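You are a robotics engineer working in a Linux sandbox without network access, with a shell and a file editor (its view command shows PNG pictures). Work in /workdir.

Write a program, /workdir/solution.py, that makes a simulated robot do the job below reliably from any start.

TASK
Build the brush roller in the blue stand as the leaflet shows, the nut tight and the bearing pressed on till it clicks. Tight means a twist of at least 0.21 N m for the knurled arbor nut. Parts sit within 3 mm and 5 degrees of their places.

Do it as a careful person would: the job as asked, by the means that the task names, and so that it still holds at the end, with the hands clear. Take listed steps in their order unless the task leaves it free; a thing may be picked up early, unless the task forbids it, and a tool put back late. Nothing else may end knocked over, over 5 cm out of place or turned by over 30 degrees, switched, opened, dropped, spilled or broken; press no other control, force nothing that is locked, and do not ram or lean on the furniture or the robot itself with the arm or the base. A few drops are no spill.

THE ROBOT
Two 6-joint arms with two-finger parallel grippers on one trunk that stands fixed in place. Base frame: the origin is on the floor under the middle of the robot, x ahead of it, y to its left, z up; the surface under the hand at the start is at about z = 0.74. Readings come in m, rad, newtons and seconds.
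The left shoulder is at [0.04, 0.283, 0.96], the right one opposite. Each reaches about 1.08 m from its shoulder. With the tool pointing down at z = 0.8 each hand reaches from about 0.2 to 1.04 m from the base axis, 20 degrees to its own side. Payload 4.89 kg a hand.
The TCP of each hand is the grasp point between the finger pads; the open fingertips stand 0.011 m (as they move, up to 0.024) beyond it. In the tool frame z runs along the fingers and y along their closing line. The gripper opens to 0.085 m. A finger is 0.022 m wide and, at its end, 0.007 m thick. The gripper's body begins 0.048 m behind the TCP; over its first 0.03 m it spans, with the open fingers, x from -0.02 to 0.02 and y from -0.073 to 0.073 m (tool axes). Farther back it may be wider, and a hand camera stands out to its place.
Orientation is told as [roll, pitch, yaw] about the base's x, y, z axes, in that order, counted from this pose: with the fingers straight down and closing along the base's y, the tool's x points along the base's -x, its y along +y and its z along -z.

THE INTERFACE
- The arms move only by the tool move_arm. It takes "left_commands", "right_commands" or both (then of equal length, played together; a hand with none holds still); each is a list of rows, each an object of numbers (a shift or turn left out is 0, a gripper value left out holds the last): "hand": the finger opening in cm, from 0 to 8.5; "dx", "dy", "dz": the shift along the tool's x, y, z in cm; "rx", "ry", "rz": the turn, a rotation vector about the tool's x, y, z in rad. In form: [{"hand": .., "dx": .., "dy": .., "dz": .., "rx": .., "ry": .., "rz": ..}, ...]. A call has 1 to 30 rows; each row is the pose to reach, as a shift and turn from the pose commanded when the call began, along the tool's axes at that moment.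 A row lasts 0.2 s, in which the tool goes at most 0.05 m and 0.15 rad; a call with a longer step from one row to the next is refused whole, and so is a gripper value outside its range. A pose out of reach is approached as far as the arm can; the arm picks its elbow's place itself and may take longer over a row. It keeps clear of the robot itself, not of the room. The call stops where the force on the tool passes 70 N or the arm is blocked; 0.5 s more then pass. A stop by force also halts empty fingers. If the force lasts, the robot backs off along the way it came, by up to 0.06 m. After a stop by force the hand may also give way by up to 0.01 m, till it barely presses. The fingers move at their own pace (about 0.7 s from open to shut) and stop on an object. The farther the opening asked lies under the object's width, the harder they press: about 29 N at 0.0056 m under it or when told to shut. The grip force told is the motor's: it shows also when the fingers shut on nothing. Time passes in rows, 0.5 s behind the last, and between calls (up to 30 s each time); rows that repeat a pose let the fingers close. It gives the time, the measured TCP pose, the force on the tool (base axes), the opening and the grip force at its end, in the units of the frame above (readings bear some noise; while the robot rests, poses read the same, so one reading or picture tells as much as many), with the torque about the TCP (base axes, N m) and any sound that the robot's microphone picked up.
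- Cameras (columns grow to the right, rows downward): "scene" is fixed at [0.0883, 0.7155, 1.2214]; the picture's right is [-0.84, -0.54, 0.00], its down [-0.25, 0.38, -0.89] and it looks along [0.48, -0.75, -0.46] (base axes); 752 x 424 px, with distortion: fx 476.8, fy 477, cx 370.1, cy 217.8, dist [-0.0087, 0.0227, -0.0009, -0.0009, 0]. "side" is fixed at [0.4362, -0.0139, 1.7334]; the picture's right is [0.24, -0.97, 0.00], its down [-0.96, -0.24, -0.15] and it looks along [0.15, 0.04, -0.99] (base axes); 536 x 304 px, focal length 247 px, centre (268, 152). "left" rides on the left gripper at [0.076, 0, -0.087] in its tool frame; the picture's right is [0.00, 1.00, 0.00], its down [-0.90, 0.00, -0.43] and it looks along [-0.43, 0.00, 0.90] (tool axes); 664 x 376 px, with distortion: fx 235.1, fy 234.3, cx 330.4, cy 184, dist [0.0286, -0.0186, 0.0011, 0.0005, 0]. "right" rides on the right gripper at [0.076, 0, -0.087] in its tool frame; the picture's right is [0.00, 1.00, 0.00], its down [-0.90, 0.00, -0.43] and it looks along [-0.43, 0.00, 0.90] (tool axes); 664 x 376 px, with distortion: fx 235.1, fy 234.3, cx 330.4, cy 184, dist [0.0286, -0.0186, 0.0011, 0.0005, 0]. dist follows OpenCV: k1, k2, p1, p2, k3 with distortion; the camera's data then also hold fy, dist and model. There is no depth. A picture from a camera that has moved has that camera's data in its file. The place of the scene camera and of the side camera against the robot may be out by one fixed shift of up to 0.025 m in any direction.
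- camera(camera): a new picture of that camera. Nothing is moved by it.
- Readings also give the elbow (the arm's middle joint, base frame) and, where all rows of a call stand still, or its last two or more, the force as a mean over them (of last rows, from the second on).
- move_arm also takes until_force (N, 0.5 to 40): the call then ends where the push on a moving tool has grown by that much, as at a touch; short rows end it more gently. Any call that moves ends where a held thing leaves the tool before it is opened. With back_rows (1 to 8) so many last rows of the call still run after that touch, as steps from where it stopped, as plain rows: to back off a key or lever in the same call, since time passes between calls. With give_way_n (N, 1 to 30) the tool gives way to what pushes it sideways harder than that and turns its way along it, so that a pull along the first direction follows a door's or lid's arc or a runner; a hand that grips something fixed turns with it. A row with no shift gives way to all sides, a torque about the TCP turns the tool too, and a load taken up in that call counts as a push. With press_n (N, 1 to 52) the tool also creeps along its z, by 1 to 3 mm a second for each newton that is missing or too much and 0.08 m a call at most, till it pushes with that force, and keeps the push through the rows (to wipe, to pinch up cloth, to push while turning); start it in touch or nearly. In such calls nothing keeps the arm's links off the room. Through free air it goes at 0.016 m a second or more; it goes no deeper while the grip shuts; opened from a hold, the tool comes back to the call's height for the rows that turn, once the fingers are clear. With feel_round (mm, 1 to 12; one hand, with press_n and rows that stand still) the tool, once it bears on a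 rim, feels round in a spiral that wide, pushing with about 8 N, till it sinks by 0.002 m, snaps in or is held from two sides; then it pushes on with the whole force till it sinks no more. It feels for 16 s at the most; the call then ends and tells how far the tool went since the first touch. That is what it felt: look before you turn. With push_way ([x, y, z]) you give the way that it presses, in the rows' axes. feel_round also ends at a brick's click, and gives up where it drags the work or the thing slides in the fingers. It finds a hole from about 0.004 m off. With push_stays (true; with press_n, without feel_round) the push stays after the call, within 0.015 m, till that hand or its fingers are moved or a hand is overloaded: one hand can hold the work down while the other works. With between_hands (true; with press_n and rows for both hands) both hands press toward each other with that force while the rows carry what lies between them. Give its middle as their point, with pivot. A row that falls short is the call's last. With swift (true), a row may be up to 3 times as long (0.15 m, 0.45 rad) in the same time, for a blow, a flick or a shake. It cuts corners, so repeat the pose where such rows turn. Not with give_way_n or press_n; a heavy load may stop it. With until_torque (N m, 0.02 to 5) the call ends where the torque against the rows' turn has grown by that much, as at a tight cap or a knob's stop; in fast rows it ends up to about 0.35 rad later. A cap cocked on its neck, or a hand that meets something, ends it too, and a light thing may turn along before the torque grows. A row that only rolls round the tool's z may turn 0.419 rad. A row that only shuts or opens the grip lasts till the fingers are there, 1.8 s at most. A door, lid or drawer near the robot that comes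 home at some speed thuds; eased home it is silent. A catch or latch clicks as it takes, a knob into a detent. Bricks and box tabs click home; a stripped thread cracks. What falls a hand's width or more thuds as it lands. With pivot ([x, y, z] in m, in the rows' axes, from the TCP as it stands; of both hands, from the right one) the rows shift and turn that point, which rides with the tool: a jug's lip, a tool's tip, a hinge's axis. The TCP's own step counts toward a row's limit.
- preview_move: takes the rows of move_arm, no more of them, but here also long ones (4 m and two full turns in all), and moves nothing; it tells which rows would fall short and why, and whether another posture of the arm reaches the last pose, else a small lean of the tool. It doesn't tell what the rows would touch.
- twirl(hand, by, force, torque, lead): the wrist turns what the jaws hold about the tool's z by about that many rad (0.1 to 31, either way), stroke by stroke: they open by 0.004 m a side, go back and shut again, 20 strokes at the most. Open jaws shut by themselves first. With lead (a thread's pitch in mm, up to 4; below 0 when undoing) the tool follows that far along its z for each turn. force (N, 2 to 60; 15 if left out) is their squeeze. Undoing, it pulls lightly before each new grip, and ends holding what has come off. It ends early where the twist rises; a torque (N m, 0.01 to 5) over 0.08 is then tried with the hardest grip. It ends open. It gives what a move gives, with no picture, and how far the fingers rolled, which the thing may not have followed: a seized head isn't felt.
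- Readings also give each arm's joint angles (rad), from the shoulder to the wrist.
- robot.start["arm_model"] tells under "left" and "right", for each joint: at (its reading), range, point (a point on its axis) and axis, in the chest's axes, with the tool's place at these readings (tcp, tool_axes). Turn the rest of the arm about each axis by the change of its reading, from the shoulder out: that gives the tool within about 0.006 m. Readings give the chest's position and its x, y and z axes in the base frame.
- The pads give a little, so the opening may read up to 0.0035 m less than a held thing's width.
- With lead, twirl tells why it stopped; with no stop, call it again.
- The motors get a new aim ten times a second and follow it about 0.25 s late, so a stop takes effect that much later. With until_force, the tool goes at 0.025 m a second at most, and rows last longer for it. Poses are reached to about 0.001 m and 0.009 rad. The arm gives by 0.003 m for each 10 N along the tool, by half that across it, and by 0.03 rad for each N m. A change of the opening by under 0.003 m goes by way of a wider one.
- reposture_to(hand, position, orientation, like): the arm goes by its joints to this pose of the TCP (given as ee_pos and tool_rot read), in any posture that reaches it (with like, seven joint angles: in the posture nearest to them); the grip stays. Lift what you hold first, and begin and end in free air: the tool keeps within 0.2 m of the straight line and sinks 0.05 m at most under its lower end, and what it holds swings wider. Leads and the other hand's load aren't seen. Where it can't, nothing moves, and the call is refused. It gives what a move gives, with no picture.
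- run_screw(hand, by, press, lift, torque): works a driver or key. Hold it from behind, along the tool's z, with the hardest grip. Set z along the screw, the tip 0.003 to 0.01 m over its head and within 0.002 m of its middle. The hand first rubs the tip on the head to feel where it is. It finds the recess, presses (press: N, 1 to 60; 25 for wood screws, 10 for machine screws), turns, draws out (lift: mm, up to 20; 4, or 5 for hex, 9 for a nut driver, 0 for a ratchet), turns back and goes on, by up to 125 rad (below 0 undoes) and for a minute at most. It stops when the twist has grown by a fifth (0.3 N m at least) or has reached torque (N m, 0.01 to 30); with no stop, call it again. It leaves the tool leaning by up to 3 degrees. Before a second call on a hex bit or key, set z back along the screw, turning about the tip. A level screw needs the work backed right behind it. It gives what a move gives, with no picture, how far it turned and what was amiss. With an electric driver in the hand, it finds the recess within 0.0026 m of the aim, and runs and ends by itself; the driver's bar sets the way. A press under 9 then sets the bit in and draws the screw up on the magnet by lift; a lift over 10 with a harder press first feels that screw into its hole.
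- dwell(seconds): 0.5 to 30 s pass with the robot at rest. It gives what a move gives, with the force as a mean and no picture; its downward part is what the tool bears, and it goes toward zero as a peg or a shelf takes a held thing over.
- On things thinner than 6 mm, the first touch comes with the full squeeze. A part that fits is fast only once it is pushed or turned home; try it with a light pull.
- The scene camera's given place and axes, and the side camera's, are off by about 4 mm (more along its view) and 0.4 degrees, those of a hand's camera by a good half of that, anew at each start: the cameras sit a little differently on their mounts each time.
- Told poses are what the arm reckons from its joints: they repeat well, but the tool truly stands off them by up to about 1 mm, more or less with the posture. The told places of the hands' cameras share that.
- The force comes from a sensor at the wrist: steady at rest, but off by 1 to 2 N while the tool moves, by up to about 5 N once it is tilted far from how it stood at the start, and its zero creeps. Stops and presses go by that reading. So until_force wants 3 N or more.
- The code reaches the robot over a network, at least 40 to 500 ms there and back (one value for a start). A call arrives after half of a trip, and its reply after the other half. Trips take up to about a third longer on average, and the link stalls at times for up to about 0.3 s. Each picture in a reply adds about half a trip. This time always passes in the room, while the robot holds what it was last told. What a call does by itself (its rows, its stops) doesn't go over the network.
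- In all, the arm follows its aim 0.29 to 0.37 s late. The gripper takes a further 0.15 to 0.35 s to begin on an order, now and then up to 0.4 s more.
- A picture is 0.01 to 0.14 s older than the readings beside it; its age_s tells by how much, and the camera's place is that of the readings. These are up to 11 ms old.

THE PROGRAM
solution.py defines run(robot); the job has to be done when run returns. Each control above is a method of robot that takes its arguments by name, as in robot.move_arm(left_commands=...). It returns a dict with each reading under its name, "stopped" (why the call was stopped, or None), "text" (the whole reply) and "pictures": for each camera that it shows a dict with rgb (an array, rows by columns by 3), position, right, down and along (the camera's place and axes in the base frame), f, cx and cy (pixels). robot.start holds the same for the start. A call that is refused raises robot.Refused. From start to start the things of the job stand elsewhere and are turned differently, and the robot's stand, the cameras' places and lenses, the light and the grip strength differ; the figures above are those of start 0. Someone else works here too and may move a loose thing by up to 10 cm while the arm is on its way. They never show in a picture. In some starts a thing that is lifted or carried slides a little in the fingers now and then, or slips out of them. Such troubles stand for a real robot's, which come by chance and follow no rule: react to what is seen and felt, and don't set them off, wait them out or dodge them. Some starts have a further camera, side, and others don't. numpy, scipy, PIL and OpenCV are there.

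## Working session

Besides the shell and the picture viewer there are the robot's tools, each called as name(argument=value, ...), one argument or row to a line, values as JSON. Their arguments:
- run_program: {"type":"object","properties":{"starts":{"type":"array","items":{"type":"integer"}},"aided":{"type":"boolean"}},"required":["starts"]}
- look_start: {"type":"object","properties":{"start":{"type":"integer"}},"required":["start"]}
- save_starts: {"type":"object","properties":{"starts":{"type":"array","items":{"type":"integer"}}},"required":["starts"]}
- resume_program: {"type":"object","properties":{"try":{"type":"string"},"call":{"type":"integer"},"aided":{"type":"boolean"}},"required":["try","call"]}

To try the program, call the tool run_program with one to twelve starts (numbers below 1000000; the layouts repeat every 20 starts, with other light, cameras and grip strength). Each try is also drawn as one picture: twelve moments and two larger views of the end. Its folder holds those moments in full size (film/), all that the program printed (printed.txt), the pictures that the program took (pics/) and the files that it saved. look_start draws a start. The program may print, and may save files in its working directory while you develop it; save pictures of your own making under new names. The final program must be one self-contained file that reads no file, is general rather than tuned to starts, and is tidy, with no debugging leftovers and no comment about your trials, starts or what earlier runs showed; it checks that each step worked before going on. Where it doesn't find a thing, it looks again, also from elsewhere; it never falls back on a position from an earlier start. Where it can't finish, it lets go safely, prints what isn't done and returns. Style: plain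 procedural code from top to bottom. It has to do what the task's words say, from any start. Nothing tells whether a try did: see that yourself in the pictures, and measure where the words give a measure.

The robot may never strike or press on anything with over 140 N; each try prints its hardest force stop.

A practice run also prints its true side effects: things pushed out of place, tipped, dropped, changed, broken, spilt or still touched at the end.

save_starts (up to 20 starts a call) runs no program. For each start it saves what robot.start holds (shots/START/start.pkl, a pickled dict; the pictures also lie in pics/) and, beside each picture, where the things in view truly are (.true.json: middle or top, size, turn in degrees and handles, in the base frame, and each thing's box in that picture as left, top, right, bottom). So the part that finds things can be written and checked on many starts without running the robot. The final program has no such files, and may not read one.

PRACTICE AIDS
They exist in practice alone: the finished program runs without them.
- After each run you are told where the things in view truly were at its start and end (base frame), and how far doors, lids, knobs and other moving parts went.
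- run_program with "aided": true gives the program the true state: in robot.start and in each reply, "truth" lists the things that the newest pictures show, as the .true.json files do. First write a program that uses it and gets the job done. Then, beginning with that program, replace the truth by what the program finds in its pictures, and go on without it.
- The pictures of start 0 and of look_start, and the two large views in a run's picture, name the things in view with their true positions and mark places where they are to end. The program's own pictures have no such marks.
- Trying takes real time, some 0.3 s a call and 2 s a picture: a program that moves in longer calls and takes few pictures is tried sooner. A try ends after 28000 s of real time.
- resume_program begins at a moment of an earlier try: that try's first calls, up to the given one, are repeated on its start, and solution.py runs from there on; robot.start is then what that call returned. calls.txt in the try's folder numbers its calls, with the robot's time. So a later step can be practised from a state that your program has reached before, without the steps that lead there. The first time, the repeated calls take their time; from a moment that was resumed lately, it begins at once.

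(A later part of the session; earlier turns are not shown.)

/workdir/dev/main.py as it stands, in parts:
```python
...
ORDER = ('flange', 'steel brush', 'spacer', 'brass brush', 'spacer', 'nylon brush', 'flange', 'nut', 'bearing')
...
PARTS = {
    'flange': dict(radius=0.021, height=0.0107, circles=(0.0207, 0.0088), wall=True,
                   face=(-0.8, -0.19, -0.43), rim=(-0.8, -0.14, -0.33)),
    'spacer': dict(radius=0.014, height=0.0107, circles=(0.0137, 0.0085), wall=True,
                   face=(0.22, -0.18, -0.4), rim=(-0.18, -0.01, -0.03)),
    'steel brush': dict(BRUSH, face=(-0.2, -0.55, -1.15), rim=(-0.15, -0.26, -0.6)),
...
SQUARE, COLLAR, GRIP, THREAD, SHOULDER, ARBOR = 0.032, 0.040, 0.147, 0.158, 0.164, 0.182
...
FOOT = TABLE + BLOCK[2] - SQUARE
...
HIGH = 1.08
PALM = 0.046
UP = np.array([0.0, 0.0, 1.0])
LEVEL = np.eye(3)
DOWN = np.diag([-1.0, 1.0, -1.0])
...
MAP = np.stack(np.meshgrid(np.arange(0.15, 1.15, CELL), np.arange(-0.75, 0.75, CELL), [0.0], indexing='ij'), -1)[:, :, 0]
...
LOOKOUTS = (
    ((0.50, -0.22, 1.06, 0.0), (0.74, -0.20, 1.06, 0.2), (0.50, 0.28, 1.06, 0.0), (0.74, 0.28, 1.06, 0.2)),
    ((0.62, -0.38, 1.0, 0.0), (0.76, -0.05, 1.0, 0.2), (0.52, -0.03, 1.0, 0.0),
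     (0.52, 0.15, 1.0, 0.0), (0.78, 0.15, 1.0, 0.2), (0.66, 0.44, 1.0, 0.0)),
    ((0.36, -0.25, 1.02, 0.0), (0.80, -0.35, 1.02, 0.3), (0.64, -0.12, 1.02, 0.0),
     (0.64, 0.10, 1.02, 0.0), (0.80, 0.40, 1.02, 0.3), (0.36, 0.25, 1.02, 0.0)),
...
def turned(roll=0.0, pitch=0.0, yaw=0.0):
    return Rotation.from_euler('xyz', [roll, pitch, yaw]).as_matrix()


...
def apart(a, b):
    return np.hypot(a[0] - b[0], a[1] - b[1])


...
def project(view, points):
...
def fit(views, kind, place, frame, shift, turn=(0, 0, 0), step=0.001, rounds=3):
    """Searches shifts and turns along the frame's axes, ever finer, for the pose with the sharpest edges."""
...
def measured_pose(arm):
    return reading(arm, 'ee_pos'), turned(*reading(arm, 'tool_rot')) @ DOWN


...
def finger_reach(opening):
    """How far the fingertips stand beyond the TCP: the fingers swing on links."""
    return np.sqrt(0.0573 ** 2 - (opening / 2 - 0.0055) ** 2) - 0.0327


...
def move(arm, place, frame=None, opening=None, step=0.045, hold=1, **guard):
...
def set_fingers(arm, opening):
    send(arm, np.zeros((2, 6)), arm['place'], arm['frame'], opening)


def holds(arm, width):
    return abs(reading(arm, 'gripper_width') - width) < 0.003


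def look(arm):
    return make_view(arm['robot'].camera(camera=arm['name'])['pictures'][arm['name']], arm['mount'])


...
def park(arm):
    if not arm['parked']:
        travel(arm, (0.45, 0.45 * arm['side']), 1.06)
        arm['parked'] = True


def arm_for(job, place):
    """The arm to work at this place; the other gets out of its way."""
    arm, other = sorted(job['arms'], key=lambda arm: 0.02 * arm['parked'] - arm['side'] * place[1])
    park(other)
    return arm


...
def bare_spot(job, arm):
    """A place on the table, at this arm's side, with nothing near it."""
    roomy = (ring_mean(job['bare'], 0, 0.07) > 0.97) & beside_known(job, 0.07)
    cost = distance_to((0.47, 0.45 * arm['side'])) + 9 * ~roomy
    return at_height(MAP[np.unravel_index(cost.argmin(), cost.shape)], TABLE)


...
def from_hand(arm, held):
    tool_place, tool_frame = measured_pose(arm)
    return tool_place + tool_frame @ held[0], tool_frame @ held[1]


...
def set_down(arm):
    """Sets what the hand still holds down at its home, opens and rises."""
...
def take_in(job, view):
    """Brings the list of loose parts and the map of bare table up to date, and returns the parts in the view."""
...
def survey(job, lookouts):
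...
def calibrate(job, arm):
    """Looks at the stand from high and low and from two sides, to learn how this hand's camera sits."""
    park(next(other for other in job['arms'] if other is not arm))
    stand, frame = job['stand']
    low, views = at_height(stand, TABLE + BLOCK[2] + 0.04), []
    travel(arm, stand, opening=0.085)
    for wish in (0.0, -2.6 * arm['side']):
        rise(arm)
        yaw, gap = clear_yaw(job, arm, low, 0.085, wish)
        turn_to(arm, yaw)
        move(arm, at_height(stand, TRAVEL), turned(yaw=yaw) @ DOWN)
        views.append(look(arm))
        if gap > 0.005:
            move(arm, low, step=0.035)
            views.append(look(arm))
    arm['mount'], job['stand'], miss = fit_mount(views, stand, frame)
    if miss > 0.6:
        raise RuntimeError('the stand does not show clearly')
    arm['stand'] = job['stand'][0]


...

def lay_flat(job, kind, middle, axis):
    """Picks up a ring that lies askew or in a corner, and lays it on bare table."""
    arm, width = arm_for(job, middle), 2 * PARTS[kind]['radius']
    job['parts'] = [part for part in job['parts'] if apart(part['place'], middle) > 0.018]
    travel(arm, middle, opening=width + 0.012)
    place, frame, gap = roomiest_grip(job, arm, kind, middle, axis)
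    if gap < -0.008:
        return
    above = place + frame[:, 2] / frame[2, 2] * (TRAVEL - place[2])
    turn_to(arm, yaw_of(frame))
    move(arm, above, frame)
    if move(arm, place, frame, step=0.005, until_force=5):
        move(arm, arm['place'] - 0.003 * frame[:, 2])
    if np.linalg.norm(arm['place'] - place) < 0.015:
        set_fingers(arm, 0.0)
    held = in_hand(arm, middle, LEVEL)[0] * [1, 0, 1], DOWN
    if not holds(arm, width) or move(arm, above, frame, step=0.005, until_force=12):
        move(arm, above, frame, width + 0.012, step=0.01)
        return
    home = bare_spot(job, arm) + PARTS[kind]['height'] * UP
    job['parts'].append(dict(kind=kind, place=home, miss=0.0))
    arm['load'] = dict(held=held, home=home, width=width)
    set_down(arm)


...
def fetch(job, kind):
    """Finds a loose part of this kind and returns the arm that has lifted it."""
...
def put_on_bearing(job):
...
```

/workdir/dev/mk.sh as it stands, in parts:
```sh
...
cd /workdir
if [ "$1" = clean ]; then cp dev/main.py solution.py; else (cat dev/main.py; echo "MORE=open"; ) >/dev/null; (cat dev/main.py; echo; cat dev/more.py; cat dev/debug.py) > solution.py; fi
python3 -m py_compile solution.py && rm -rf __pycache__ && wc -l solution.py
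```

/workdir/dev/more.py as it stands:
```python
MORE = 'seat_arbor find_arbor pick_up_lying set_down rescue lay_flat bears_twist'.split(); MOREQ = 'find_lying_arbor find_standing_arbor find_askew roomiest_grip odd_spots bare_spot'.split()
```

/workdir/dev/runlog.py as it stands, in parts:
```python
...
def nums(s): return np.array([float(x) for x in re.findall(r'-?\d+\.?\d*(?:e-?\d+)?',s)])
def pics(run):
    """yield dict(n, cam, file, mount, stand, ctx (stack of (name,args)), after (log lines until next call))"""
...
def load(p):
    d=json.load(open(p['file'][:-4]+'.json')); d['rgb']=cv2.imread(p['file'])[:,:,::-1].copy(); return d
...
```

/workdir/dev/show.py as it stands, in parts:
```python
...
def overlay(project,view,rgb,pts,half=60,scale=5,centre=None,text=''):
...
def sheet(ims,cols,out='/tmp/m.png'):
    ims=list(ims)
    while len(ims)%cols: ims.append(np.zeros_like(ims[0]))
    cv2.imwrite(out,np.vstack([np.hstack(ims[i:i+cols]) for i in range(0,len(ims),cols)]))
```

```bash
cd /workdir && cat > dev/t_ik.py <<'EOF'
import pickle,numpy as np,sys
sys.path.insert(0,'/workdir/dev')
from main import *
np.set_printoptions(precision=2,suppress=True,linewidth=200)
s=pickle.load(open('shots/6/start.pkl','rb'))
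J=[0,1,3,4,5,6]
def fk(side,q):
    m=s['arm_model'][side]; R=np.eye(3); t=np.array([0,0,0.96]); pts=[]; ax=[]
    for j,a in zip(J,q):
        p=np.array(m['point'][j]); w=np.array(m['axis'][j]); pts.append(R@p+t); ax.append(R@w)
        Q=Rotation.from_rotvec(w*(a-m['at'][j])).as_matrix(); t=t+R@(p-Q@p); R=R@Q
    return R@m['tcp']+t,R@np.array(m['tool_axes']).T,np.array(pts),np.array(ax)
def ik(side,q,P,F):
    for _ in range(60):
        p,f,pts,ax=fk(side,q); Jm=np.vstack([np.cross(ax,p-pts).T,ax.T])
        e=np.r_[P-p,Rotation.from_matrix(F@f.T).as_rotvec()]
        q=q+Jm.T@np.linalg.solve(Jm@Jm.T+1e-5*np.eye(6),e)
    return q,np.linalg.norm(e),pts
if __name__=='__main__':
  for Mx,Mz in ((0.55,1.15),(0.6,1.15)):
    M0=np.array([Mx,0,Mz]); print('M',M0)
    for side,sg in (('left',1),('right',-1)):
        F=Rotation.from_rotvec(-sg*np.pi/2*np.array([1,1,0])/2**.5).as_matrix()@DOWN
        q=np.array(s['arm_model'][side]['at'])[J]
        P0=np.array([0.45,0.45*sg,1.06]); q,_,_=ik(side,q,P0,DOWN)
        P1=M0-0.08*F[:,2]; rv=Rotation.from_matrix(F@DOWN.T).as_rotvec()
        for k in np.linspace(0,1,21):
            q,e,pts=ik(side,q,P0+k*(P1-P0),Rotation.from_rotvec(k*rv).as_matrix()@DOWN)
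            if round(k*20)%4==0: print(side,q,'%.4f'%e,'elbow',pts[2],'w1',pts[3],'w2',pts[4],'w3',pts[5])
        q,e,pts=ik(side,q,M0-0.018*F[:,2],F); print(side,q,'%.4f'%e,F[:,2],F[:,1])
EOF
python3 dev/t_ik.py
```

```text
M [0.55 0.   1.15]
left [-0.43 -0.28  2.02  1.74  1.57 -0.43] 0.0000 elbow [-0.05  0.36  1.37] w1 [0.31 0.52 1.3 ] w2 [0.36 0.41 1.3 ] w3 [0.45 0.45 1.2 ]
left [-0.41 -0.41  2.12  1.83  1.28 -0.39] 0.0000 elbow [-0.09  0.35  1.35] w1 [0.26 0.5  1.3 ] w2 [0.31 0.38 1.3 ] w3 [0.43 0.4  1.21]
left [-0.36 -0.5   2.25  2.04  1.   -0.28] 0.0000 elbow [-0.13  0.34  1.33] w1 [0.23 0.48 1.26] w2 [0.28 0.36 1.26] w3 [0.41 0.35 1.21]
left [-0.25 -0.48  2.41  2.54  0.8   0.01] 0.0000 elbow [-0.13  0.36  1.34] w1 [0.23 0.46 1.2 ] w2 [0.26 0.33 1.2 ] w3 [0.39 0.3  1.2 ]
left [-0.05 -0.19  2.49  3.42  0.79  0.46] 0.0000 elbow [-0.02  0.41  1.38] w1 [0.27 0.42 1.12] w2 [0.28 0.3  1.12] w3 [0.39 0.23 1.18]
left [0.21 0.19 2.37 4.13 0.99 0.79] 0.0000 elbow [0.14 0.4  1.38] w1 [0.35 0.35 1.05] w2 [0.32 0.23 1.05] w3 [0.39 0.16 1.15]
left [0.3  0.31 2.19 4.07 1.09 0.79] 0.0000 [ 0.71 -0.71 -0.  ] [ 0.5   0.5  -0.71]
right [-0.43 -0.28  2.02  1.74  1.57 -0.43] 0.0000 elbow [-0.05 -0.36  1.37] w1 [ 0.31 -0.52  1.3 ] w2 [ 0.36 -0.41  1.3 ] w3 [ 0.45 -0.45  1.2 ]
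right [-0.3  -0.07  1.77  1.41  1.42 -0.32] 0.0000 elbow [ 0.03 -0.4   1.38] w1 [ 0.41 -0.52  1.34] w2 [ 0.44 -0.4   1.34] w3 [ 0.51 -0.4   1.21]
right [-0.2   0.15  1.52  1.12  1.24 -0.29] 0.0000 elbow [ 0.12 -0.43  1.38] w1 [ 0.5  -0.5   1.34] w2 [ 0.53 -0.38  1.34] w3 [ 0.57 -0.35  1.21]
right [-0.11  0.37  1.27  0.82  1.04 -0.34] 0.0000 elbow [ 0.21 -0.43  1.36] w1 [ 0.6  -0.47  1.33] w2 [ 0.61 -0.35  1.33] w3 [ 0.63 -0.3   1.2 ]
right [-0.02  0.61  0.99  0.45  0.85 -0.5 ] 0.0000 elbow [ 0.3  -0.42  1.31] w1 [ 0.69 -0.42  1.3 ] w2 [ 0.7 -0.3  1.3] w3 [ 0.67 -0.23  1.18]
right [ 0.08  0.93  0.55 -0.09  0.71 -0.79] 0.0000 elbow [ 0.4  -0.39  1.21] w1 [ 0.79 -0.35  1.25] w2 [ 0.78 -0.23  1.25] w3 [ 0.71 -0.16  1.15]
right [ 0.15  0.82  0.76  0.    0.64 -0.79] 0.0000 [-0.71  0.71 -0.  ] [0.5  0.5  0.71]
M [0.6  0.   1.15]
left [-0.43 -0.28  2.02  1.74  1.57 -0.43] 0.0000 elbow [-0.05  0.36  1.37] w1 [0.31 0.52 1.3 ] w2 [0.36 0.41 1.3 ] w3 [0.45 0.45 1.2 ]
left [-0.4  -0.38  2.1   1.84  1.28 -0.38] 0.0000 elbow [-0.08  0.35  1.35] w1 [0.28 0.5  1.3 ] w2 [0.32 0.39 1.3 ] w3 [0.44 0.4  1.21]
left [-0.34 -0.44  2.22  2.09  1.01 -0.25] 0.0000 elbow [-0.11  0.35  1.35] w1 [0.25 0.48 1.26] w2 [0.3  0.36 1.26] w3 [0.43 0.35 1.21]
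left [-0.22 -0.37  2.36  2.62  0.82  0.03] 0.0000 elbow [-0.09  0.38  1.36] w1 [0.26 0.46 1.2 ] w2 [0.29 0.33 1.2 ] w3 [0.42 0.3  1.2 ]
left [-0.04 -0.08  2.4   3.44  0.8   0.46] 0.0000 elbow [0.03 0.41 1.38] w1 [0.31 0.42 1.12] w2 [0.32 0.3  1.12] w3 [0.43 0.23 1.18]
left [0.18 0.27 2.25 4.09 0.96 0.79] 0.0000 elbow [0.17 0.39 1.37] w1 [0.39 0.35 1.05] w2 [0.37 0.23 1.05] w3 [0.44 0.16 1.15]
left [0.27 0.38 2.08 4.03 1.05 0.79] 0.0000 [ 0.71 -0.71 -0.  ] [ 0.5   0.5  -0.71]
right [-0.43 -0.28  2.02  1.74  1.57 -0.43] 0.0000 elbow [-0.05 -0.36  1.37] w1 [ 0.31 -0.52  1.3 ] w2 [ 0.36 -0.41  1.3 ] w3 [ 0.45 -0.45  1.2 ]
right [-0.29 -0.05  1.74  1.42  1.42 -0.31] 0.0000 elbow [ 0.04 -0.41  1.38] w1 [ 0.42 -0.52  1.34] w2 [ 0.45 -0.4   1.34] w3 [ 0.52 -0.4   1.21]
right [-0.19  0.19  1.46  1.12  1.23 -0.28] 0.0000 elbow [ 0.14 -0.43  1.38] w1 [ 0.53 -0.5   1.34] w2 [ 0.55 -0.38  1.34] w3 [ 0.59 -0.35  1.21]
right [-0.1   0.44  1.17  0.79  1.04 -0.34] 0.0000 elbow [ 0.24 -0.43  1.34] w1 [ 0.63 -0.47  1.33] w2 [ 0.64 -0.35  1.33] w3 [ 0.66 -0.3   1.2 ]
right [-0.02  0.73  0.79  0.37  0.85 -0.5 ] 0.0000 elbow [ 0.34 -0.42  1.28] w1 [ 0.73 -0.42  1.3 ] w2 [ 0.74 -0.3   1.3 ] w3 [ 0.71 -0.23  1.18]
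right [ 0.08  1.29 -0.16 -0.44  0.71 -0.79] 0.0219 elbow [ 0.44 -0.38  1.16] w1 [ 0.82 -0.36  1.24] w2 [ 0.81 -0.23  1.24] w3 [ 0.74 -0.16  1.14]
right [ 0.14  1.38 -0.36 -0.56  0.65 -0.79] 0.0000 [-0.71  0.71 -0.  ] [0.5  0.5  0.71]
```

```bash
cd /workdir && python3 - <<'EOF'
s=open('dev/main.py').read()
old="""    home = bare_spot(job, arm) + PARTS[kind]['height'] * UP
    job['parts'].append(dict(kind=kind, place=home, miss=0.0))
    arm['load'] = dict(held=held, home=home, width=width)
    set_down(arm)
"""
new="""    lay_aside(job, arm, kind, held)


def turn_over(job, giver, kind):
    \"\"\"Passes the held ring face to face to the other hand, which lays it on the table the other side up.\"\"\"
    taker, width, height = other_arm(job, giver), 2 * PARTS[kind]['radius'], PARTS[kind]['height']
    top_face = (finger_reach(width) + 0.002 - height) * UP
    park(taker)
    park(giver)
    for arm, back, opening in ((giver, 0.0, None), (taker, 0.06, width + 0.014)):
        frame = Rotation.from_rotvec(-arm['side'] * np.pi / 8 ** 0.5 * np.array([1, 1, 0])).as_matrix() @ DOWN
        move(arm, MEETING - (top_face[2] + height / 2 + back) * frame[:, 2], frame, opening, step=0.025)
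    if holds(giver, width):
        place, frame = from_hand(giver, giver['load']['held'])
        place = fit([look(taker)], kind, place, frame, (0.006, 0.006, 0))[0] - height * frame[:, 2]
        move(taker, place - taker['frame'] @ (top_face + 0.03 * UP))
        if not move(taker, place - taker['frame'] @ top_face, step=0.004, until_force=5):
            set_fingers(taker, 0.0)
    for arm in (giver, taker) if holds(taker, width) else (taker, giver):
        if arm is (giver if holds(taker, width) else taker):
            set_fingers(arm, width + 0.014)
        move(arm, arm['place'] - 0.04 * arm['frame'][:, 2], step=0.01)
    for arm in (giver, taker):
        move(arm, np.array([0.45, 0.45 * arm['side'], 1.06]), DOWN, step=0.025)
    giver['load'] = None
    lay_aside(job, taker, kind, (top_face, DOWN))
"""
assert old in s
s=s.replace(old,new)
old="""def lay_flat(job, kind, middle, axis):"""
new="""def lay_aside(job, arm, kind, held):
    home = bare_spot(job, arm) + PARTS[kind]['height'] * UP
    job['parts'].append(dict(kind=kind, place=home, miss=0.0))
    arm['load'] = dict(held=held, home=home, width=2 * PARTS[kind]['radius'])
    set_down(arm)


def lay_flat(job, kind, middle, axis):"""
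s=s.replace(old,new)
s=s.replace("""def arm_for(job, place):""","""def other_arm(job, arm):
    return next(other for other in job['arms'] if other is not arm)


def arm_for(job, place):""")
s=s.replace("park(next(other for other in job['arms'] if other is not arm))","park(other_arm(job, arm))")
s=s.replace("PALM = 0.046\n","PALM = 0.046\nMEETING = np.array([0.5, 0.0, 1.08])\n")
open('dev/main.py','w').write(s)
EOF
sed -i "s/bears_twist'/bears_twist turn_over lay_aside take_off'/" dev/more.py
cat > dev/resume.py <<'EOF'
"""usage: resume.py RUN NRINGS_ON EXPFILE -> solution.py with job state from the run's log"""
import sys,re; sys.path.insert(0,'/workdir/dev')
from runlog import nums
run,n,exp=sys.argv[1],int(sys.argv[2]),sys.argv[3]
L=open(f'/workdir/runs/{run}/log.txt').read().split('\n'); S={}
for l in L:
    m=re.search(r'calibrate \((\w+)\)',l)
    if m: cam=m[1]
    if 'fit_mount' in l:
        v=re.findall(r'\[([^\]]*)\]',l.split('->')[1]); S[cam]=(list(map(float,nums(v[0])/1000)),list(map(float,nums(v[1])/1000))); yaw=float(nums(v[2])[2])
    if 'confirm_arbor ->' in l and 'holder' not in S and 'None' not in l: S['holder']=list(map(float,nums(l.split('->')[1])/1000))
pre=f'''

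def resumed(robot, look_round=True):
    S = {S!r}
    arms = [dict(robot=robot, name=name, side=side, reply=robot.start, mount=np.array(S[name][0]), stand=np.array(S[name][1]), load=None, parked=False, clicked=False)
            for name, side in (('left', 1), ('right', -1))]
    for arm in arms:
        arm['place'], arm['frame'] = measured_pose(arm)
    job = dict(arms=arms, parts=[], stack=FOOT + COLLAR + sum(PARTS[k]['height'] for k in ORDER[:{n}]), holder=np.array(S['holder']),
               stand=(arms[0]['stand'], turned(yaw=np.radians({yaw}))), bare=np.zeros(MAP.shape[:2], bool))
    if look_round:
        for view in survey(job, LOOKOUTS[0]): take_in(job, view)
    return job
'''
open('/workdir/solution.py','w').write(open('/workdir/dev/main.py').read()+pre+open(exp).read()+'\n'+open('/workdir/dev/more.py').read()+open('/workdir/dev/debug.py').read())
EOF
cat > dev/exp_flipb.py <<'EOF'

def run(robot):
    job = resumed(robot)
    arm = fetch(job, 'bearing')
    turn_over(job, arm, 'bearing')
    try: put_on_bearing(job)
    except RuntimeError as e: print(e)
    for arm in job['arms']: park(arm)
EOF
python3 dev/resume.py 022_start62 8 dev/exp_flipb.py && python3 -m py_compile solution.py; rm -rf __pycache__; grep -A32 "put_on_bearing" runs/022_start62/log.txt | cut -c1-220
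```

```text
 740.7  put_on_bearing ()
 740.7    put_on (bearing 0.922)
 740.7      fetch (bearing)
 743.6        #359 move_ r [ 534.3 -126.2  984.1] [0.2 0.  0.3] F [-0.2  0.8  0.4] Tz -0.01 w 85.3 0.1  
 743.6        #360 PIC right
 743.6        take_in () -> (bearing[ 519.  -126.3  750. ]3.3)
 746.4        #361 move_ r [ 519.2 -127.1  984.7] [0.2 0.  0.3] F [0.  0.4 0. ] Tz -0.01 w 85.3 0.1  
 746.4        grip_part (right bearing[ 519.  -126.3  750. ]3.3)
 746.4          clear_yaw ([ 519.  -126.3  765.6] 0.046) -> (0.01455 0.1007)
 748.7          #362 move_ r [ 519.2 -126.   810.5] [-0.1 -0.1  0.8] F [-0.2  0.1  0.5] Tz 0.01 w 46.2 0.1  
 748.7          #363 PIC right
 748.7          fit ((.) bearing) -> ([ 519.  -125.9  750. ] R[0. 0. 0.] 6.356)
 748.7          unlikeness (bearing [ 519.  -125.9  750. ]) -> 0.3184
 752.1          #364 move_ r [ 518.9 -126.1  766.1] [-0.1 -0.1  0.8] F [-0.1  0.3  0.7] Tz 0.0 w 46.2 0.1 {'until_force': 7} 
 752.1          #365 PIC right
 752.1          fit ((.) bearing) -> ([ 519.4 -126.   750. ] R[0. 0. 0.] 6.117)
 752.1          unlikeness (bearing [ 519.4 -126.   750. ]) -> 0.7052
 755.1          #366 move_ r [ 518.9 -126.1  765.9] [-0.1 -0.1  0.8] F [-0.4  0.3  0.5] Tz 0.0 w 31.3 28.1  
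 757.5          #367 move_ r [ 519.  -125.9  984.6] [-0.1  0.   0.8] F [-0.3  1.  -0.6] Tz -0.01 w 30.9 28.5  
 757.5        grip_part -> True
 757.5      fetch -> right
 757.5      thread_on (right bearing 0.922)
 757.5        line_up (right bearing)
 760.0          #368 move_ r [694.1  99.3 989.9] [-0.1 -0.2  0.3] F [-0.5  0.3 -0.2] Tz -0.01 w 30.9 28.6  
 760.0          #369 PIC right
 760.0               TRUTH ball bearing [0.696, 0.1, 0.969] yaw -136.0 tilt 0 [0.964, 0.974]
 760.0          fit ((.) tip) -> ([649.4  99.5 758. ] R[0. 0. 0.] 5.329)
 760.0          fit ((.) bearing) -> ([695.1  99.9 974. ] R[-0.1 -0.2  0.3] 4.818)
 760.0          fit ((.) bearing) -> ([694.2  99.9 975.2] R[-0.1 -1.3  0.3] 4.942)
 762.9          #370 move_ r [649.2  99.1 970.9] [ 0.2  0.1 -0.2] F [-0.1  0.8 -0.2] Tz 0.0 w 30.9 28.4  
 762.9        line_up -> [649.4  99.5 940. ]
 762.9        lower_onto (right bearing [649.4  99.5 940. ] 0.922)
 766.8          #371 move_ r [649.1  99.2 949.2] [ 0.2  0.1 -0.2] F [-0.5  0.7  1.5] Tz 0.0 w 30.9 28.1 {'until_force': 4} stopped in row 14 (right hand): the force on the tool changed by as much as was asked; the comman
```

resume_program(
  try="022_start62",
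  call=358,
  aided=true,
)

```text
start 62: the program ran to its end; ended at 890 s after 66 calls; force stops 0; side effects: none; picture: runs/023_start62/film.png
truly, at the start (base frame, m): arbor middle [0.72, 0.26, 0.839], turned -78.0 degrees; arbor flange middle [0.751, 0.037, 0.745], turned -100.0 degrees; steel wheel brush middle [0.733, -0.201, 0.75], turned 20.0 degrees; spacer ring middle [0.82, 0.498, 0.745], turned -85.0 degrees; brass wheel brush middle [0.589, -0.031, 0.75], turned 21.0 degrees; spacer ring middle [0.811, 0.178, 0.745], turned -129.0 degrees; nylon wheel brush middle [0.625, -0.251, 0.75], turned 110.0 degrees; arbor flange middle [0.501, 0.018, 0.745], turned -65.0 degrees; knurled arbor nut middle [0.763, -0.107, 0.747], turned -54.0 degrees; ball bearing middle [0.52, -0.125, 0.745], turned -136.0 degrees
truly, at the end (base frame, m): arbor middle [0.65, 0.1, 0.849], turned -89.0 degrees; arbor flange middle [0.65, 0.1, 0.898], turned -126.0 degrees; steel wheel brush middle [0.65, 0.1, 0.819], turned 17.0 degrees; spacer ring middle [0.65, 0.1, 0.867], turned 12.0 degrees; brass wheel brush middle [0.65, 0.1, 0.851], turned 84.0 degrees; spacer ring middle [0.65, 0.1, 0.835], turned -132.0 degrees; nylon wheel brush middle [0.65, 0.1, 0.882], turned 128.0 degrees; arbor flange middle [0.65, 0.1, 0.803], turned -66.0 degrees; knurled arbor nut middle [0.65, 0.1, 0.911], turned -76.0 degrees; ball bearing middle [0.65, 0.1, 0.927], turned -135.0 degrees
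the bearing did not click on
sim time 889.6
```

```bash
cd /workdir && grep -A200 "turn_over (" runs/023_start62/log.txt | cut -c1-330; ls runs/023_start62/pics runs/023_start62/film; grep -A50 "put_on_bearing" runs/022_start62/log.txt | tail -n 22| cut -c1-330
```

```text
 780.2  turn_over (right bearing)
 782.9    #21 move_ r [ 448.9 -449.5 1060. ] [-0.1 -0.2  0.1] F [-0.3  0.6 -0.4] Tz -0.01 w 31.3 28.6  
 787.7    #22 move_ r [ 515.1  -14.1 1079.5] [89.9 45.1 44.7] F [-0.9  0.9  0.1] Tz 0.13 w 31.3 28.8  
 792.1    #23 move_ l [ 443.1   57.3 1080.5] [-90.  -45.   44.9] F [ 1.6 -1.8  1.2] Tz 0.02 w 46.2 0.1  
 792.1    #24 PIC left
 792.1         TRUTH ball bearing [0.501, 0.001, 1.078] yaw -135.0 tilt 90 [1.062, 1.095]
 792.1    fit ((.) bearing) -> ([ 504.5   -2.4 1078. ] R[89.9 45.1 44.7] 6.867)
 794.0    #25 move_ l [ 465.4   37.2 1078.4] [-90.  -45.   44.9] F [ 0.7 -2.   1.3] Tz 0.13 w 46.2 0.0  
 796.7    #26 move_ l [ 486.8   15.2 1078.4] [-90.  -45.   44.9] F [ 1.1 -1.7  1. ] Tz 0.05 w 46.2 0.1 {'until_force': 5} 
 799.2    #27 move_ l [ 486.8   15.3 1078.5] [-90. -45.  45.] F [ 1.6 -1.5  1. ] Tz 0.09 w 31.3 29.2  
 801.0    #28 move_ r [ 514.9  -14.6 1079.6] [89.9 45.  44.7] F [-0.8  1.1  0.5] Tz 0.15 w 45.9 0.0  
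 803.0    #29 move_ r [ 543.2  -43.3 1080.1] [89.9 45.  44.7] F [-1.2  1.2  0.1] Tz 0.12 w 46.2 0.1  
 804.9    #30 move_ l [ 458.7   43.8 1078.3] [-90.  -45.   44.9] F [ 1.4 -2.5  0.5] Tz 0.12 w 31.3 28.7  
 809.5    #31 move_ r [ 450.  -449.5 1059.9] [-0.1  0.1  0. ] F [-0.4  1.   0.6] Tz 0.0 w 45.9 0.1  
 814.1    #32 move_ l [ 448.9  450.4 1059.5] [-0.1  0.   0.2] F [ 1.  -0.9  0.1] Tz 0.0 w 31.3 28.8  
 814.1    lay_aside (left bearing ([ 0.   0.  15.6] R[180.   0. 180.]))
 814.1      bare_spot () -> [470. 450. 740.]
 814.1      set_down (left)
 816.1        #33 move_ l [469.4 450.2 984.9] [-0.1 -0.1  0.3] F [ 0.8 -0.6  0. ] Tz 0.03 w 31.3 28.7  
 817.6        #34 move_ l [469.4 450.2 984.8] [-0.1  0.  -0.2] F [ 1.  -0.6 -0.1] Tz 0.01 w 31.3 28.5  
 824.5        #35 move_ l [469.8 450.3 870.2] [-0.1 -0.1 -0.2] F [ 0.7 -0.9  0.4] Tz 0.01 w 31.3 28.9 {'until_force': 5} 
 831.1        #36 move_ l [469.7 449.8 765.2] [-0.1 -0.1 -0.2] F [ 0.9 -0.9  0. ] Tz -0.02 w 31.3 29.0 {'until_force': 5} stopped in row 29 (left hand): the force on the tool changed by as much as was asked; the commanded pose now lies on the row's line, as far along as the tool got
 832.8        #37 move_ l [469.7 449.8 765.2] [-0.1 -0.1 -0.2] F [ 0.8 -1.   0.2] Tz -0.02 w 45.9 0.1  
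 835.1        #38 move_ l [470.6 449.2 985.5] [-0.1 -0.1 -0.2] F [ 1.3 -1.  -1. ] Tz -0.02 w 45.9 0.1  
 837.3        #39 move_ l [470.6 449.2 985.4] [ 0.   0.  -0.1] F [ 0.9 -1.  -0.1] Tz -0.01 w 85.3 0.2  
 837.3  put_on_bearing ()
 837.3    put_on (bearing 0.922)
 837.3      fetch (bearing)
 838.9        #40 move_ l [485.2 449.4 984.3] [ 0.   0.1 -0.1] F [ 0.3 -0.5  0.3] Tz 0.0 w 85.3 0.1  
 838.9        #41 PIC left
 838.9             TRUTH ball bearing [0.47, 0.45, 0.745] yaw -134.0 tilt 180 [0.74, 0.75]
 838.9        take_in () -> (bearing[469.7 450.  750. ]2.2)
 841.4        #42 move_ l [470.1 450.  985.2] [ 0.  -0.1 -0.1] F [ 1.3 -0.7 -0.5] Tz -0.01 w 85.3 0.1  
 841.4        grip_part (left bearing[469.7 450.  750. ]2.2)
 841.4          clear_yaw ([469.7 450.  765.6] 0.046) -> (0.00598 0.03543)
 843.6          #43 move_ l [468.8 450.  810.6] [0.1 0.1 0.4] F [ 0.8 -1.4 -0.1] Tz -0.01 w 45.9 0.2  
 843.6          #44 PIC left
 843.6          fit ((.) bearing) -> ([469. 450. 750.] R[0. 0. 0.] 5.516)
 843.6          unlikeness (bearing [469. 450. 750.]) -> 0.3066
 847.1          #45 move_ l [468.6 450.5 765.5] [0.1 0.1 0.4] F [ 0.5 -0.9  0.5] Tz 0.01 w 45.9 0.0 {'until_force': 7} 
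 847.1          #46 PIC left
 847.1          fit ((.) bearing) -> ([469.1 449.8 750. ] R[0. 0. 0.] 5.377)
 847.1          unlikeness (bearing [469.1 449.8 750. ]) -> 0.5416
 849.5          #47 move_ l [468.5 450.5 765.6] [0.1 0.1 0.4] F [ 0.7 -0.7  0.6] Tz -0.01 w 30.9 28.7  
 851.8          #48 move_ l [468.8 451.  985.2] [0.1 0.1 0.4] F [ 1.  -0.8 -0.7] Tz 0.0 w 30.9 28.8  
 851.8        grip_part -> True
 851.8      fetch -> left
 851.8      thread_on (left bearing 0.922)
 851.8        line_up (left bearing)
 855.0          #49 move_ l [696.4 101.  988.6] [0.1 0.1 0.4] F [ 1.2 -0.9 -0.3] Tz -0.02 w 30.9 28.7  
 855.0          #50 PIC left
 855.0               TRUTH ball bearing [0.697, 0.101, 0.969] yaw -135.0 tilt 180 [0.964, 0.974]
 855.0          fit ((.) tip) -> ([649.5 100.3 758. ] R[0. 0. 0.] 4.276)
 855.0          fit ((.) bearing) -> ([697.6 101.3 973. ] R[0.1 0.1 0.4] 4.439)
 855.0          fit ((.) bearing) -> ([696.6 101.3 974.6] R[ 0.1 -2.2  0.4] 4.641)
 857.7          #51 move_ l [649.1 100.2 970.5] [0.1 0.1 0. ] F [ 1.2 -0.5 -0.7] Tz -0.01 w 30.9 28.4  
 857.7        line_up -> [649.5 100.3 940. ]
 857.7        lower_onto (left bearing [649.5 100.3 940. ] 0.922)
 861.3          #52 move_ l [648.9 100.2 946.9] [ 0.1  0.1 -0.1] F [ 0.8 -0.7  1.1] Tz 0.0 w 30.9 28.6 {'until_force': 4} 
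 861.3        lower_onto -> True
 863.0        #53 move_ l [649.  100.1 946. ] [0.1 0.1 0. ] F [ 1.3 -1.3  0. ] Tz 0.0 w 43.9 0.1  
 863.0      thread_on -> True
 863.0      shows_on_arbor (left bearing 0.922)
 864.4        #54 move_ l [648.7 100.2 984.9] [0.1 0.  0. ] F [ 0.7 -1.2 -0.6] Tz -0.02 w 43.9 0.1  
 866.3        #55 move_ l [620.8 100.4 984.7] [ 0.   0.1 -0.1] F [ 0.7 -1.3  0.3] Tz 0.0 w 85.3 0.0  
 866.3        #56 PIC left
 866.3             TRUTH ball bearing [0.65, 0.1, 0.927] yaw -135.0 tilt 180 [0.922, 0.932]
 866.3        fit ((.) tip) -> ([650.4 100.6 758. ] R[0. 0. 0.] 4.176)
 866.3        fit ((.) bearing) -> ([650.2 100.5 929.8] R[0. 0. 0.] 3.832)
 866.3        fit ((.) bearing) -> ([650.2 100.5 937.9] R[0. 0. 0.] 3.182)
 866.3      shows_on_arbor -> True
 866.3    put_on -> left
 866.3    press_down (left 0.012 0.917 15)
 868.1      #57 move_ l [650.  100.9 984.3] [-0.2  0.   0. ] F [ 0.6 -1.1 -0.3] Tz 0.0 w 15.6 0.2  
 871.9      #58 move_ l [650.8 100.6 955.5] [-0.2  0.   0. ] F [-0.3 -0.7  1.4] Tz -0.03 w 15.6 0.1 {'until_force': 15} stopped in row 15 (left hand): the force on the tool changed by as much as was asked; the commanded pose now lies on the row's line, as far along as the tool got
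 871.9    press_down (left 0.012 0.917 25)
 873.0      #59 move_ l [651.1 100.5 984.7] [-0.3 -0.1  0. ] F [ 0.8 -0.8 -0.3] Tz -0.02 w 15.6 0.0  
 874.4      #60 move_ l [650.2 101.1 984.7] [-0.3  0.   0. ] F [ 0.4 -0.9  0. ] Tz -0.03 w 15.6 0.0  
 878.5      #61 move_ l [650.8 100.9 955.4] [0.1 0.1 0. ] F [-0.1 -0.4  1.5] Tz -0.04 w 15.6 0.7 {'until_force': 25} stopped in row 16 (left hand): the force on the tool changed by as much as was asked; the commanded pose now lies on the row's line, as far along as the tool got
 878.5    press_down (left 0.012 0.917 40)
 879.7      #62 move_ l [651.1 100.6 984.9] [0. 0. 0.] F [ 0.4 -1.2 -1. ] Tz -0.05 w 15.6 0.0  
 881.1      #63 move_ l [651.1 100.6 984.6] [0. 0. 0.] F [ 1.  -1.1 -0.5] Tz -0.03 w 15.6 0.0  
 885.3      #64 move_ l [651.6 100.  955.2] [ 0.  -0.3  0. ] F [-2.6  1.  29.8] Tz 0.0 w 16.3 1.3 {'until_force': 40} 
 886.5  #65 move_ l [651.2 100.8 970.3] [0. 0. 0.] F [ 0.7 -1.  -0.7] Tz 0.0 w 15.6 0.0  
 889.6  #66 move_ l [ 449.8  449.9 1059.7] [0. 0. 0.] F [ 0.9 -1.5 -0.4] Tz -0.02 w 15.6 0.1  
runs/023_start62/film:
00_0s.png
01_41s.png
02_66s.png
03_104s.png
04_154s.png
05_216s.png
06_273s.png
07_381s.png
08_527s.png
09_688s.png
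10_775s.png
11_890s.png

runs/023_start62/pics:
409_right.json
409_right.png
412_right.json
412_right.png
414_right.json
414_right.png
417_left.json
417_left.png
419_left.json
419_left.png
422_right.json
422_right.png
425_right.json
425_right.png
428_right.json
428_right.png
434_left.json
434_left.png
452_left.json
452_left.png
455_left.json
455_left.png
457_left.json
457_left.png
461_left.json
461_left.png
468_left.json
468_left.png
 762.9          #370 move_ r [649.2  99.1 970.9] [ 0.2  0.1 -0.2] F [-0.1  0.8 -0.2] Tz 0.0 w 30.9 28.4  
 762.9        line_up -> [649.4  99.5 940. ]
 762.9        lower_onto (right bearing [649.4  99.5 940. ] 0.922)
 766.8          #371 move_ r [649.1  99.2 949.2] [ 0.2  0.1 -0.2] F [-0.5  0.7  1.5] Tz 0.0 w 30.9 28.1 {'until_force': 4} stopped in row 14 (right hand): the force on the tool changed by as much as was asked; the commanded pose now lies on the row's line, as far along as the tool got
 766.8        lower_onto -> True
 768.8        #372 move_ r [649.1  99.2 949.1] [ 0.2  0.1 -0.2] F [-0.4  0.5  0.3] Tz 0.01 w 43.9 0.1  
 768.8      thread_on -> True
 768.8      shows_on_arbor (right bearing 0.922)
 770.1        #373 move_ r [649.   99.3 984.1] [ 0.2  0.1 -0.2] F [-0.1  0.6 -0.1] Tz -0.01 w 43.9 0.1  
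 771.5        #374 move_ r [619.4  98.9 985.5] [-0.1 -0.2 -0.2] F [ 0.2  0.6 -0.1] Tz 0.0 w 85.3 0.1  
 771.5        #375 PIC right
 771.5             TRUTH ball bearing [0.65, 0.1, 0.928] yaw -136.0 tilt 0 [0.923, 0.933]
 771.5        fit ((.) tip) -> ([649.9  99.4 758. ] R[0. 0. 0.] 5.689)
 771.5        fit ((.) bearing) -> ([649.6  99.4 932. ] R[0. 0. 0.] 4.635)
 771.5        fit ((.) bearing) -> ([649.6  99.4 938.2] R[0. 0. 0.] 3.937)
 771.5      shows_on_arbor -> True
 771.5    put_on -> right
 771.5    press_down (right 0.012 0.917 15)
 773.4      #376 move_ r [650.   99.3 984.5] [-0.1  0.2  0. ] F [-0.5  0.4  0.6] Tz 0.0 w 16.0 0.0  
 777.1      #377 move_ r [650.1  99.3 956.7] [-0.1  0.2 -0.1] F [-1.3  0.4  1.9] Tz -0.01 w 16.0 0.1 {'until_force': 15} heard: snap | stopped in row 14 (right hand): the force on the tool changed by as much as was asked; the commanded pose now lies on the row's line, as far along as the tool got
 777.1    shows_on_arbor (right bearing 0.922)
 778.2      #378 move_ r [649.9  99.2 984.1] [ 0.   0.1 -0.1] F [-0.7  0.1 -0.1] Tz 0.0 w 16.0 0.1  
```

View /workdir/runs/023_start62/film.png

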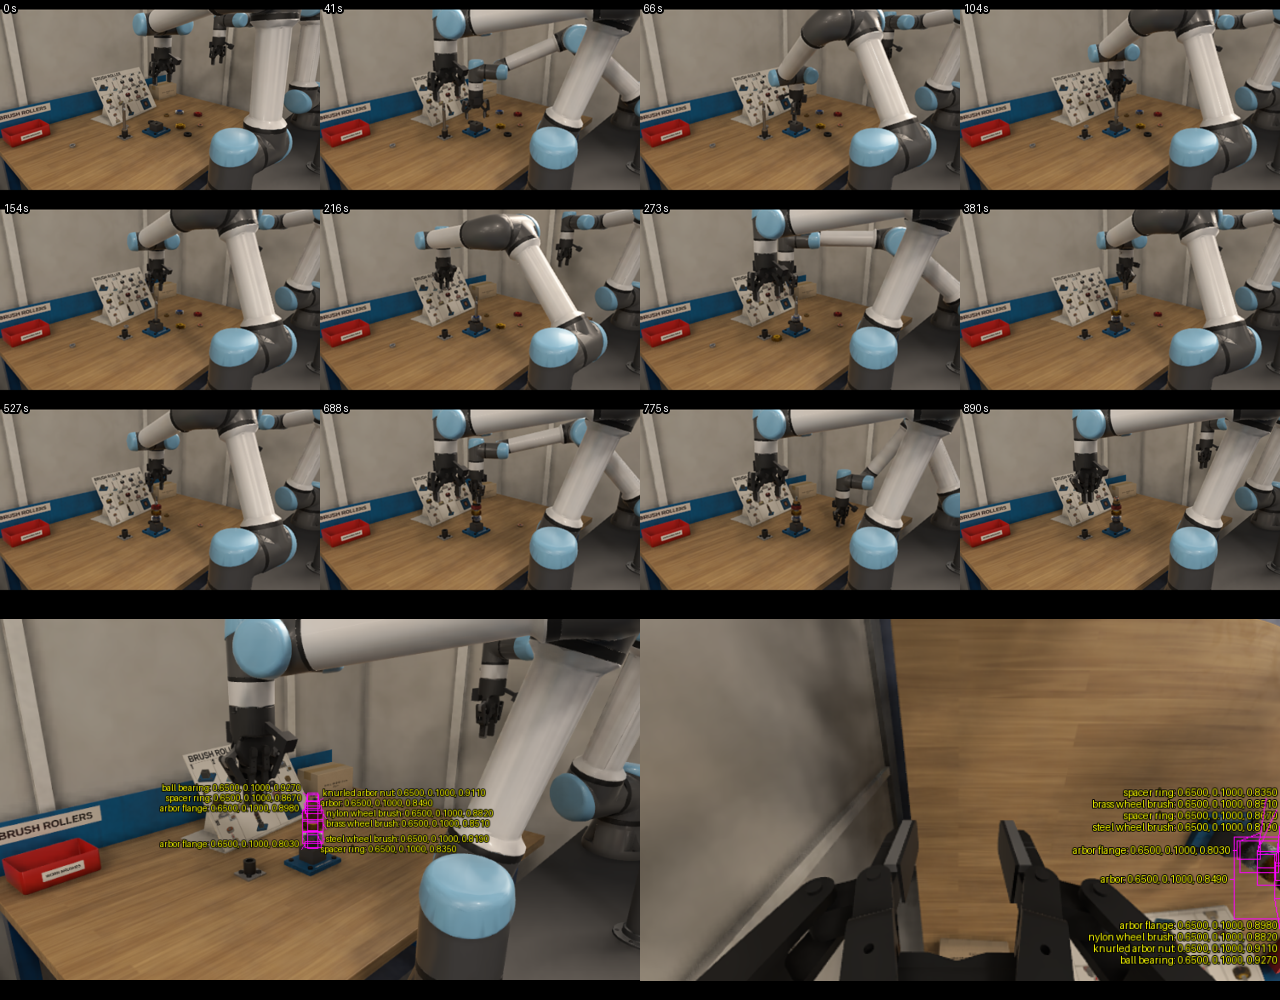

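```bash
cd /workdir && cat > dev/t_miss.py <<'EOF'
import sys,os; sys.path.insert(0,'/workdir/dev')
from runlog import *; from show import *
cases=[('022_start60',(0.578,0.119,0.761)),('022_start60',(0.884,-0.085,0.75)),('022_start61',(0.665,0.159,0.757)),('022_start61',(0.35,0.75,0.757)),('022_start64',(0.796,0.24,0.75)),('022_start64',(0.88,-0.2,0.75)),('022_start70',(0.561,-0.092,0.754)),('022_start70',(0.875,0.1,0.75))]
ims=[]
for run,pl in cases:
    pl=np.array(pl); c=[]
    for p in pics(run):
        if not any(x.startswith('survey') for x in p['ctx']) or p['ctx'][0].startswith('get_b'): continue
        d=json.load(open(p['file'][:-4]+'.json')); c.append((M.apart(np.array(d['position'])+[0.04,0,0],pl),p['n'],p))
    c=[x for x in c if x[1]>250 or run=='022_start64']
    c.sort(key=lambda x:x[:2])
    for _,_,p in (c[0],c[3]):
        v=view(p); ims.append(overlay(M.project,v,load(p)['rgb'],np.zeros((0,5,3)),half=(60,50),scale=3,centre=M.project(v,pl),text=f"{run} {pl}"))
sheet(ims,4)
EOF
python3 dev/t_miss.py; grep -E "TRUTH spacer" runs/022_start64/log.txt | tail -5;  grep -E "TRUTH spacer" runs/022_start61/log.txt | tail -1; grep -E "TRUTH spacer" runs/022_start70/log.txt | tail -1;  grep -E "TRUTH arbor fl" runs/022_start60/log.txt | tail -1; grep -A16 "lay_flat" runs/022_start64/log.txt | tail -n 22 | cut -c1-220
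```

```text
   4.1           TRUTH spacer ring [0.655, 0.391, 0.745] yaw -105.0 tilt 0 [0.74, 0.751]
 262.0         TRUTH spacer ring [0.796, 0.239, 0.754] yaw -155.0 tilt 90 [0.737, 0.771]
 279.4             TRUTH spacer ring [0.696, 0.0, 0.97] yaw -104.0 tilt 0 [0.965, 0.976]
 295.9           TRUTH spacer ring [0.65, 0.0, 0.835] yaw -102.0 tilt 0 [0.83, 0.841]
 335.4           TRUTH spacer ring [0.65, 0.001, 0.835] yaw -102.0 tilt 0 [0.83, 0.841]
 419.5         TRUTH spacer ring [0.665, 0.159, 0.757] yaw 41.0 tilt 0 [0.752, 0.763]
 520.8         TRUTH spacer ring [0.561, -0.092, 0.754] yaw -90.0 tilt 90 [0.734, 0.774]
 467.4         TRUTH arbor flange [0.578, 0.119, 0.761] yaw 178.0 tilt 90 [0.734, 0.788]
 494.7        #264 move_ r [ 740.  -200.2 1059.6] [  0.1 -11.1   0. ] F [-0.4 -0.7 -0.4] Tz 0.04 w 85.1 0.0  
 494.7        #265 PIC right
 497.7        #266 move_ r [ 449.7 -449.2 1059.4] [ 0.  -0.4  0. ] F [ 0.6 -0.4 -0.4] Tz 0.0 w 85.1 0.0  
 499.5        #267 move_ l [ 500.1  280.2 1059.3] [0.1 0.  0.1] F [-0.3  0.4 -0.3] Tz 0.0 w 84.7 0.0  
--
 569.5        lay_flat (spacer [795.4 239.9 758.6] [-410.7  908.4   78.2])
 579.6          #307 move_ l [794.9 239.6 985.2] [-0.1  0.   0.3] F [0.6 0.7 0. ] Tz 0.0 w 39.9 0.1  
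 579.6          roomiest_grip (spacer [795.4 239.9 758.6]) -> ([790.4 248.7 773.4] R[-180.    34.4  119. ] 0.06336)
 581.0          #308 move_ l [794.9 239.6 985.3] [ -0.1   0.1 -61.2] F [ 0.1  0.9 -0.5] Tz -0.02 w 39.9 0.0  
 583.0          #309 move_ l [720.1 375.4 985. ] [  0.3 -34.7 -61.1] F [-0.1 -1.  -0.1] Tz 0.04 w 39.9 0.1  
 588.9          #310 move_ l [755.6 311.9 878.7] [  0.2 -34.6 -61.1] F [-0.1  0.   0.1] Tz 0.02 w 39.9 0.0 {'until_force': 5} 
 595.1          #311 move_ l [790.3 248.5 773.4] [  0.  -34.1 -61. ] F [-0.6  0.  -0.2] Tz 0.06 w 39.9 0.1 {'until_force': 5} 
 596.6          #312 move_ l [790.3 248.6 773.5] [  0.  -34.2 -61. ] F [-0.4  0.4  0.1] Tz 0.05 w 27.4 23.4  
 602.6          #313 move_ l [755.6 312.3 878.9] [  0.  -34.2 -61. ] F [ 0.3 -0.3 -0.7] Tz -0.03 w 27.4 23.1 {'until_force': 12} 
 608.8          #314 move_ l [720.5 375.6 984.5] [ -0.5 -34.4 -60.8] F [ 0.3 -0.1 -1.1] Tz -0.02 w 27.4 23.4 {'until_force': 12} 
 608.8          bare_spot () -> [470. 450. 740.]
 608.8          set_down (left)
 610.2            #315 move_ l [720.5 375.5 984.5] [-31.1 -15.8   4.2] F [ 0.2 -0.2 -0.7] Tz -0.03 w 27.4 22.9  
 613.3            #316 move_ l [469.7 449.4 984.5] [-0.1 -0.3  0.1] F [ 0.5 -0.5  0. ] Tz -0.02 w 27.4 22.7  
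 614.7            #317 move_ l [470.  450.1 984.3] [-0.1 -0.3  0.1] F [ 0.2 -0.5 -0.3] Tz -0.02 w 27.4 23.2  
 621.2            #318 move_ l [469.7 450.  871.2] [-0.1 -0.3  0.1] F [0.1 0.  0. ] Tz -0.01 w 27.4 22.8 {'until_force': 5} 
 627.2            #319 move_ l [469.2 449.9 776.4] [0.2 0.2 0.1] F [ 0.4  0.3 -0.5] Tz 0.01 w 27.4 22.2 {'until_force': 5} stopped in row 27 (left hand): the force on the tool changed by as much as was asked; the command
```

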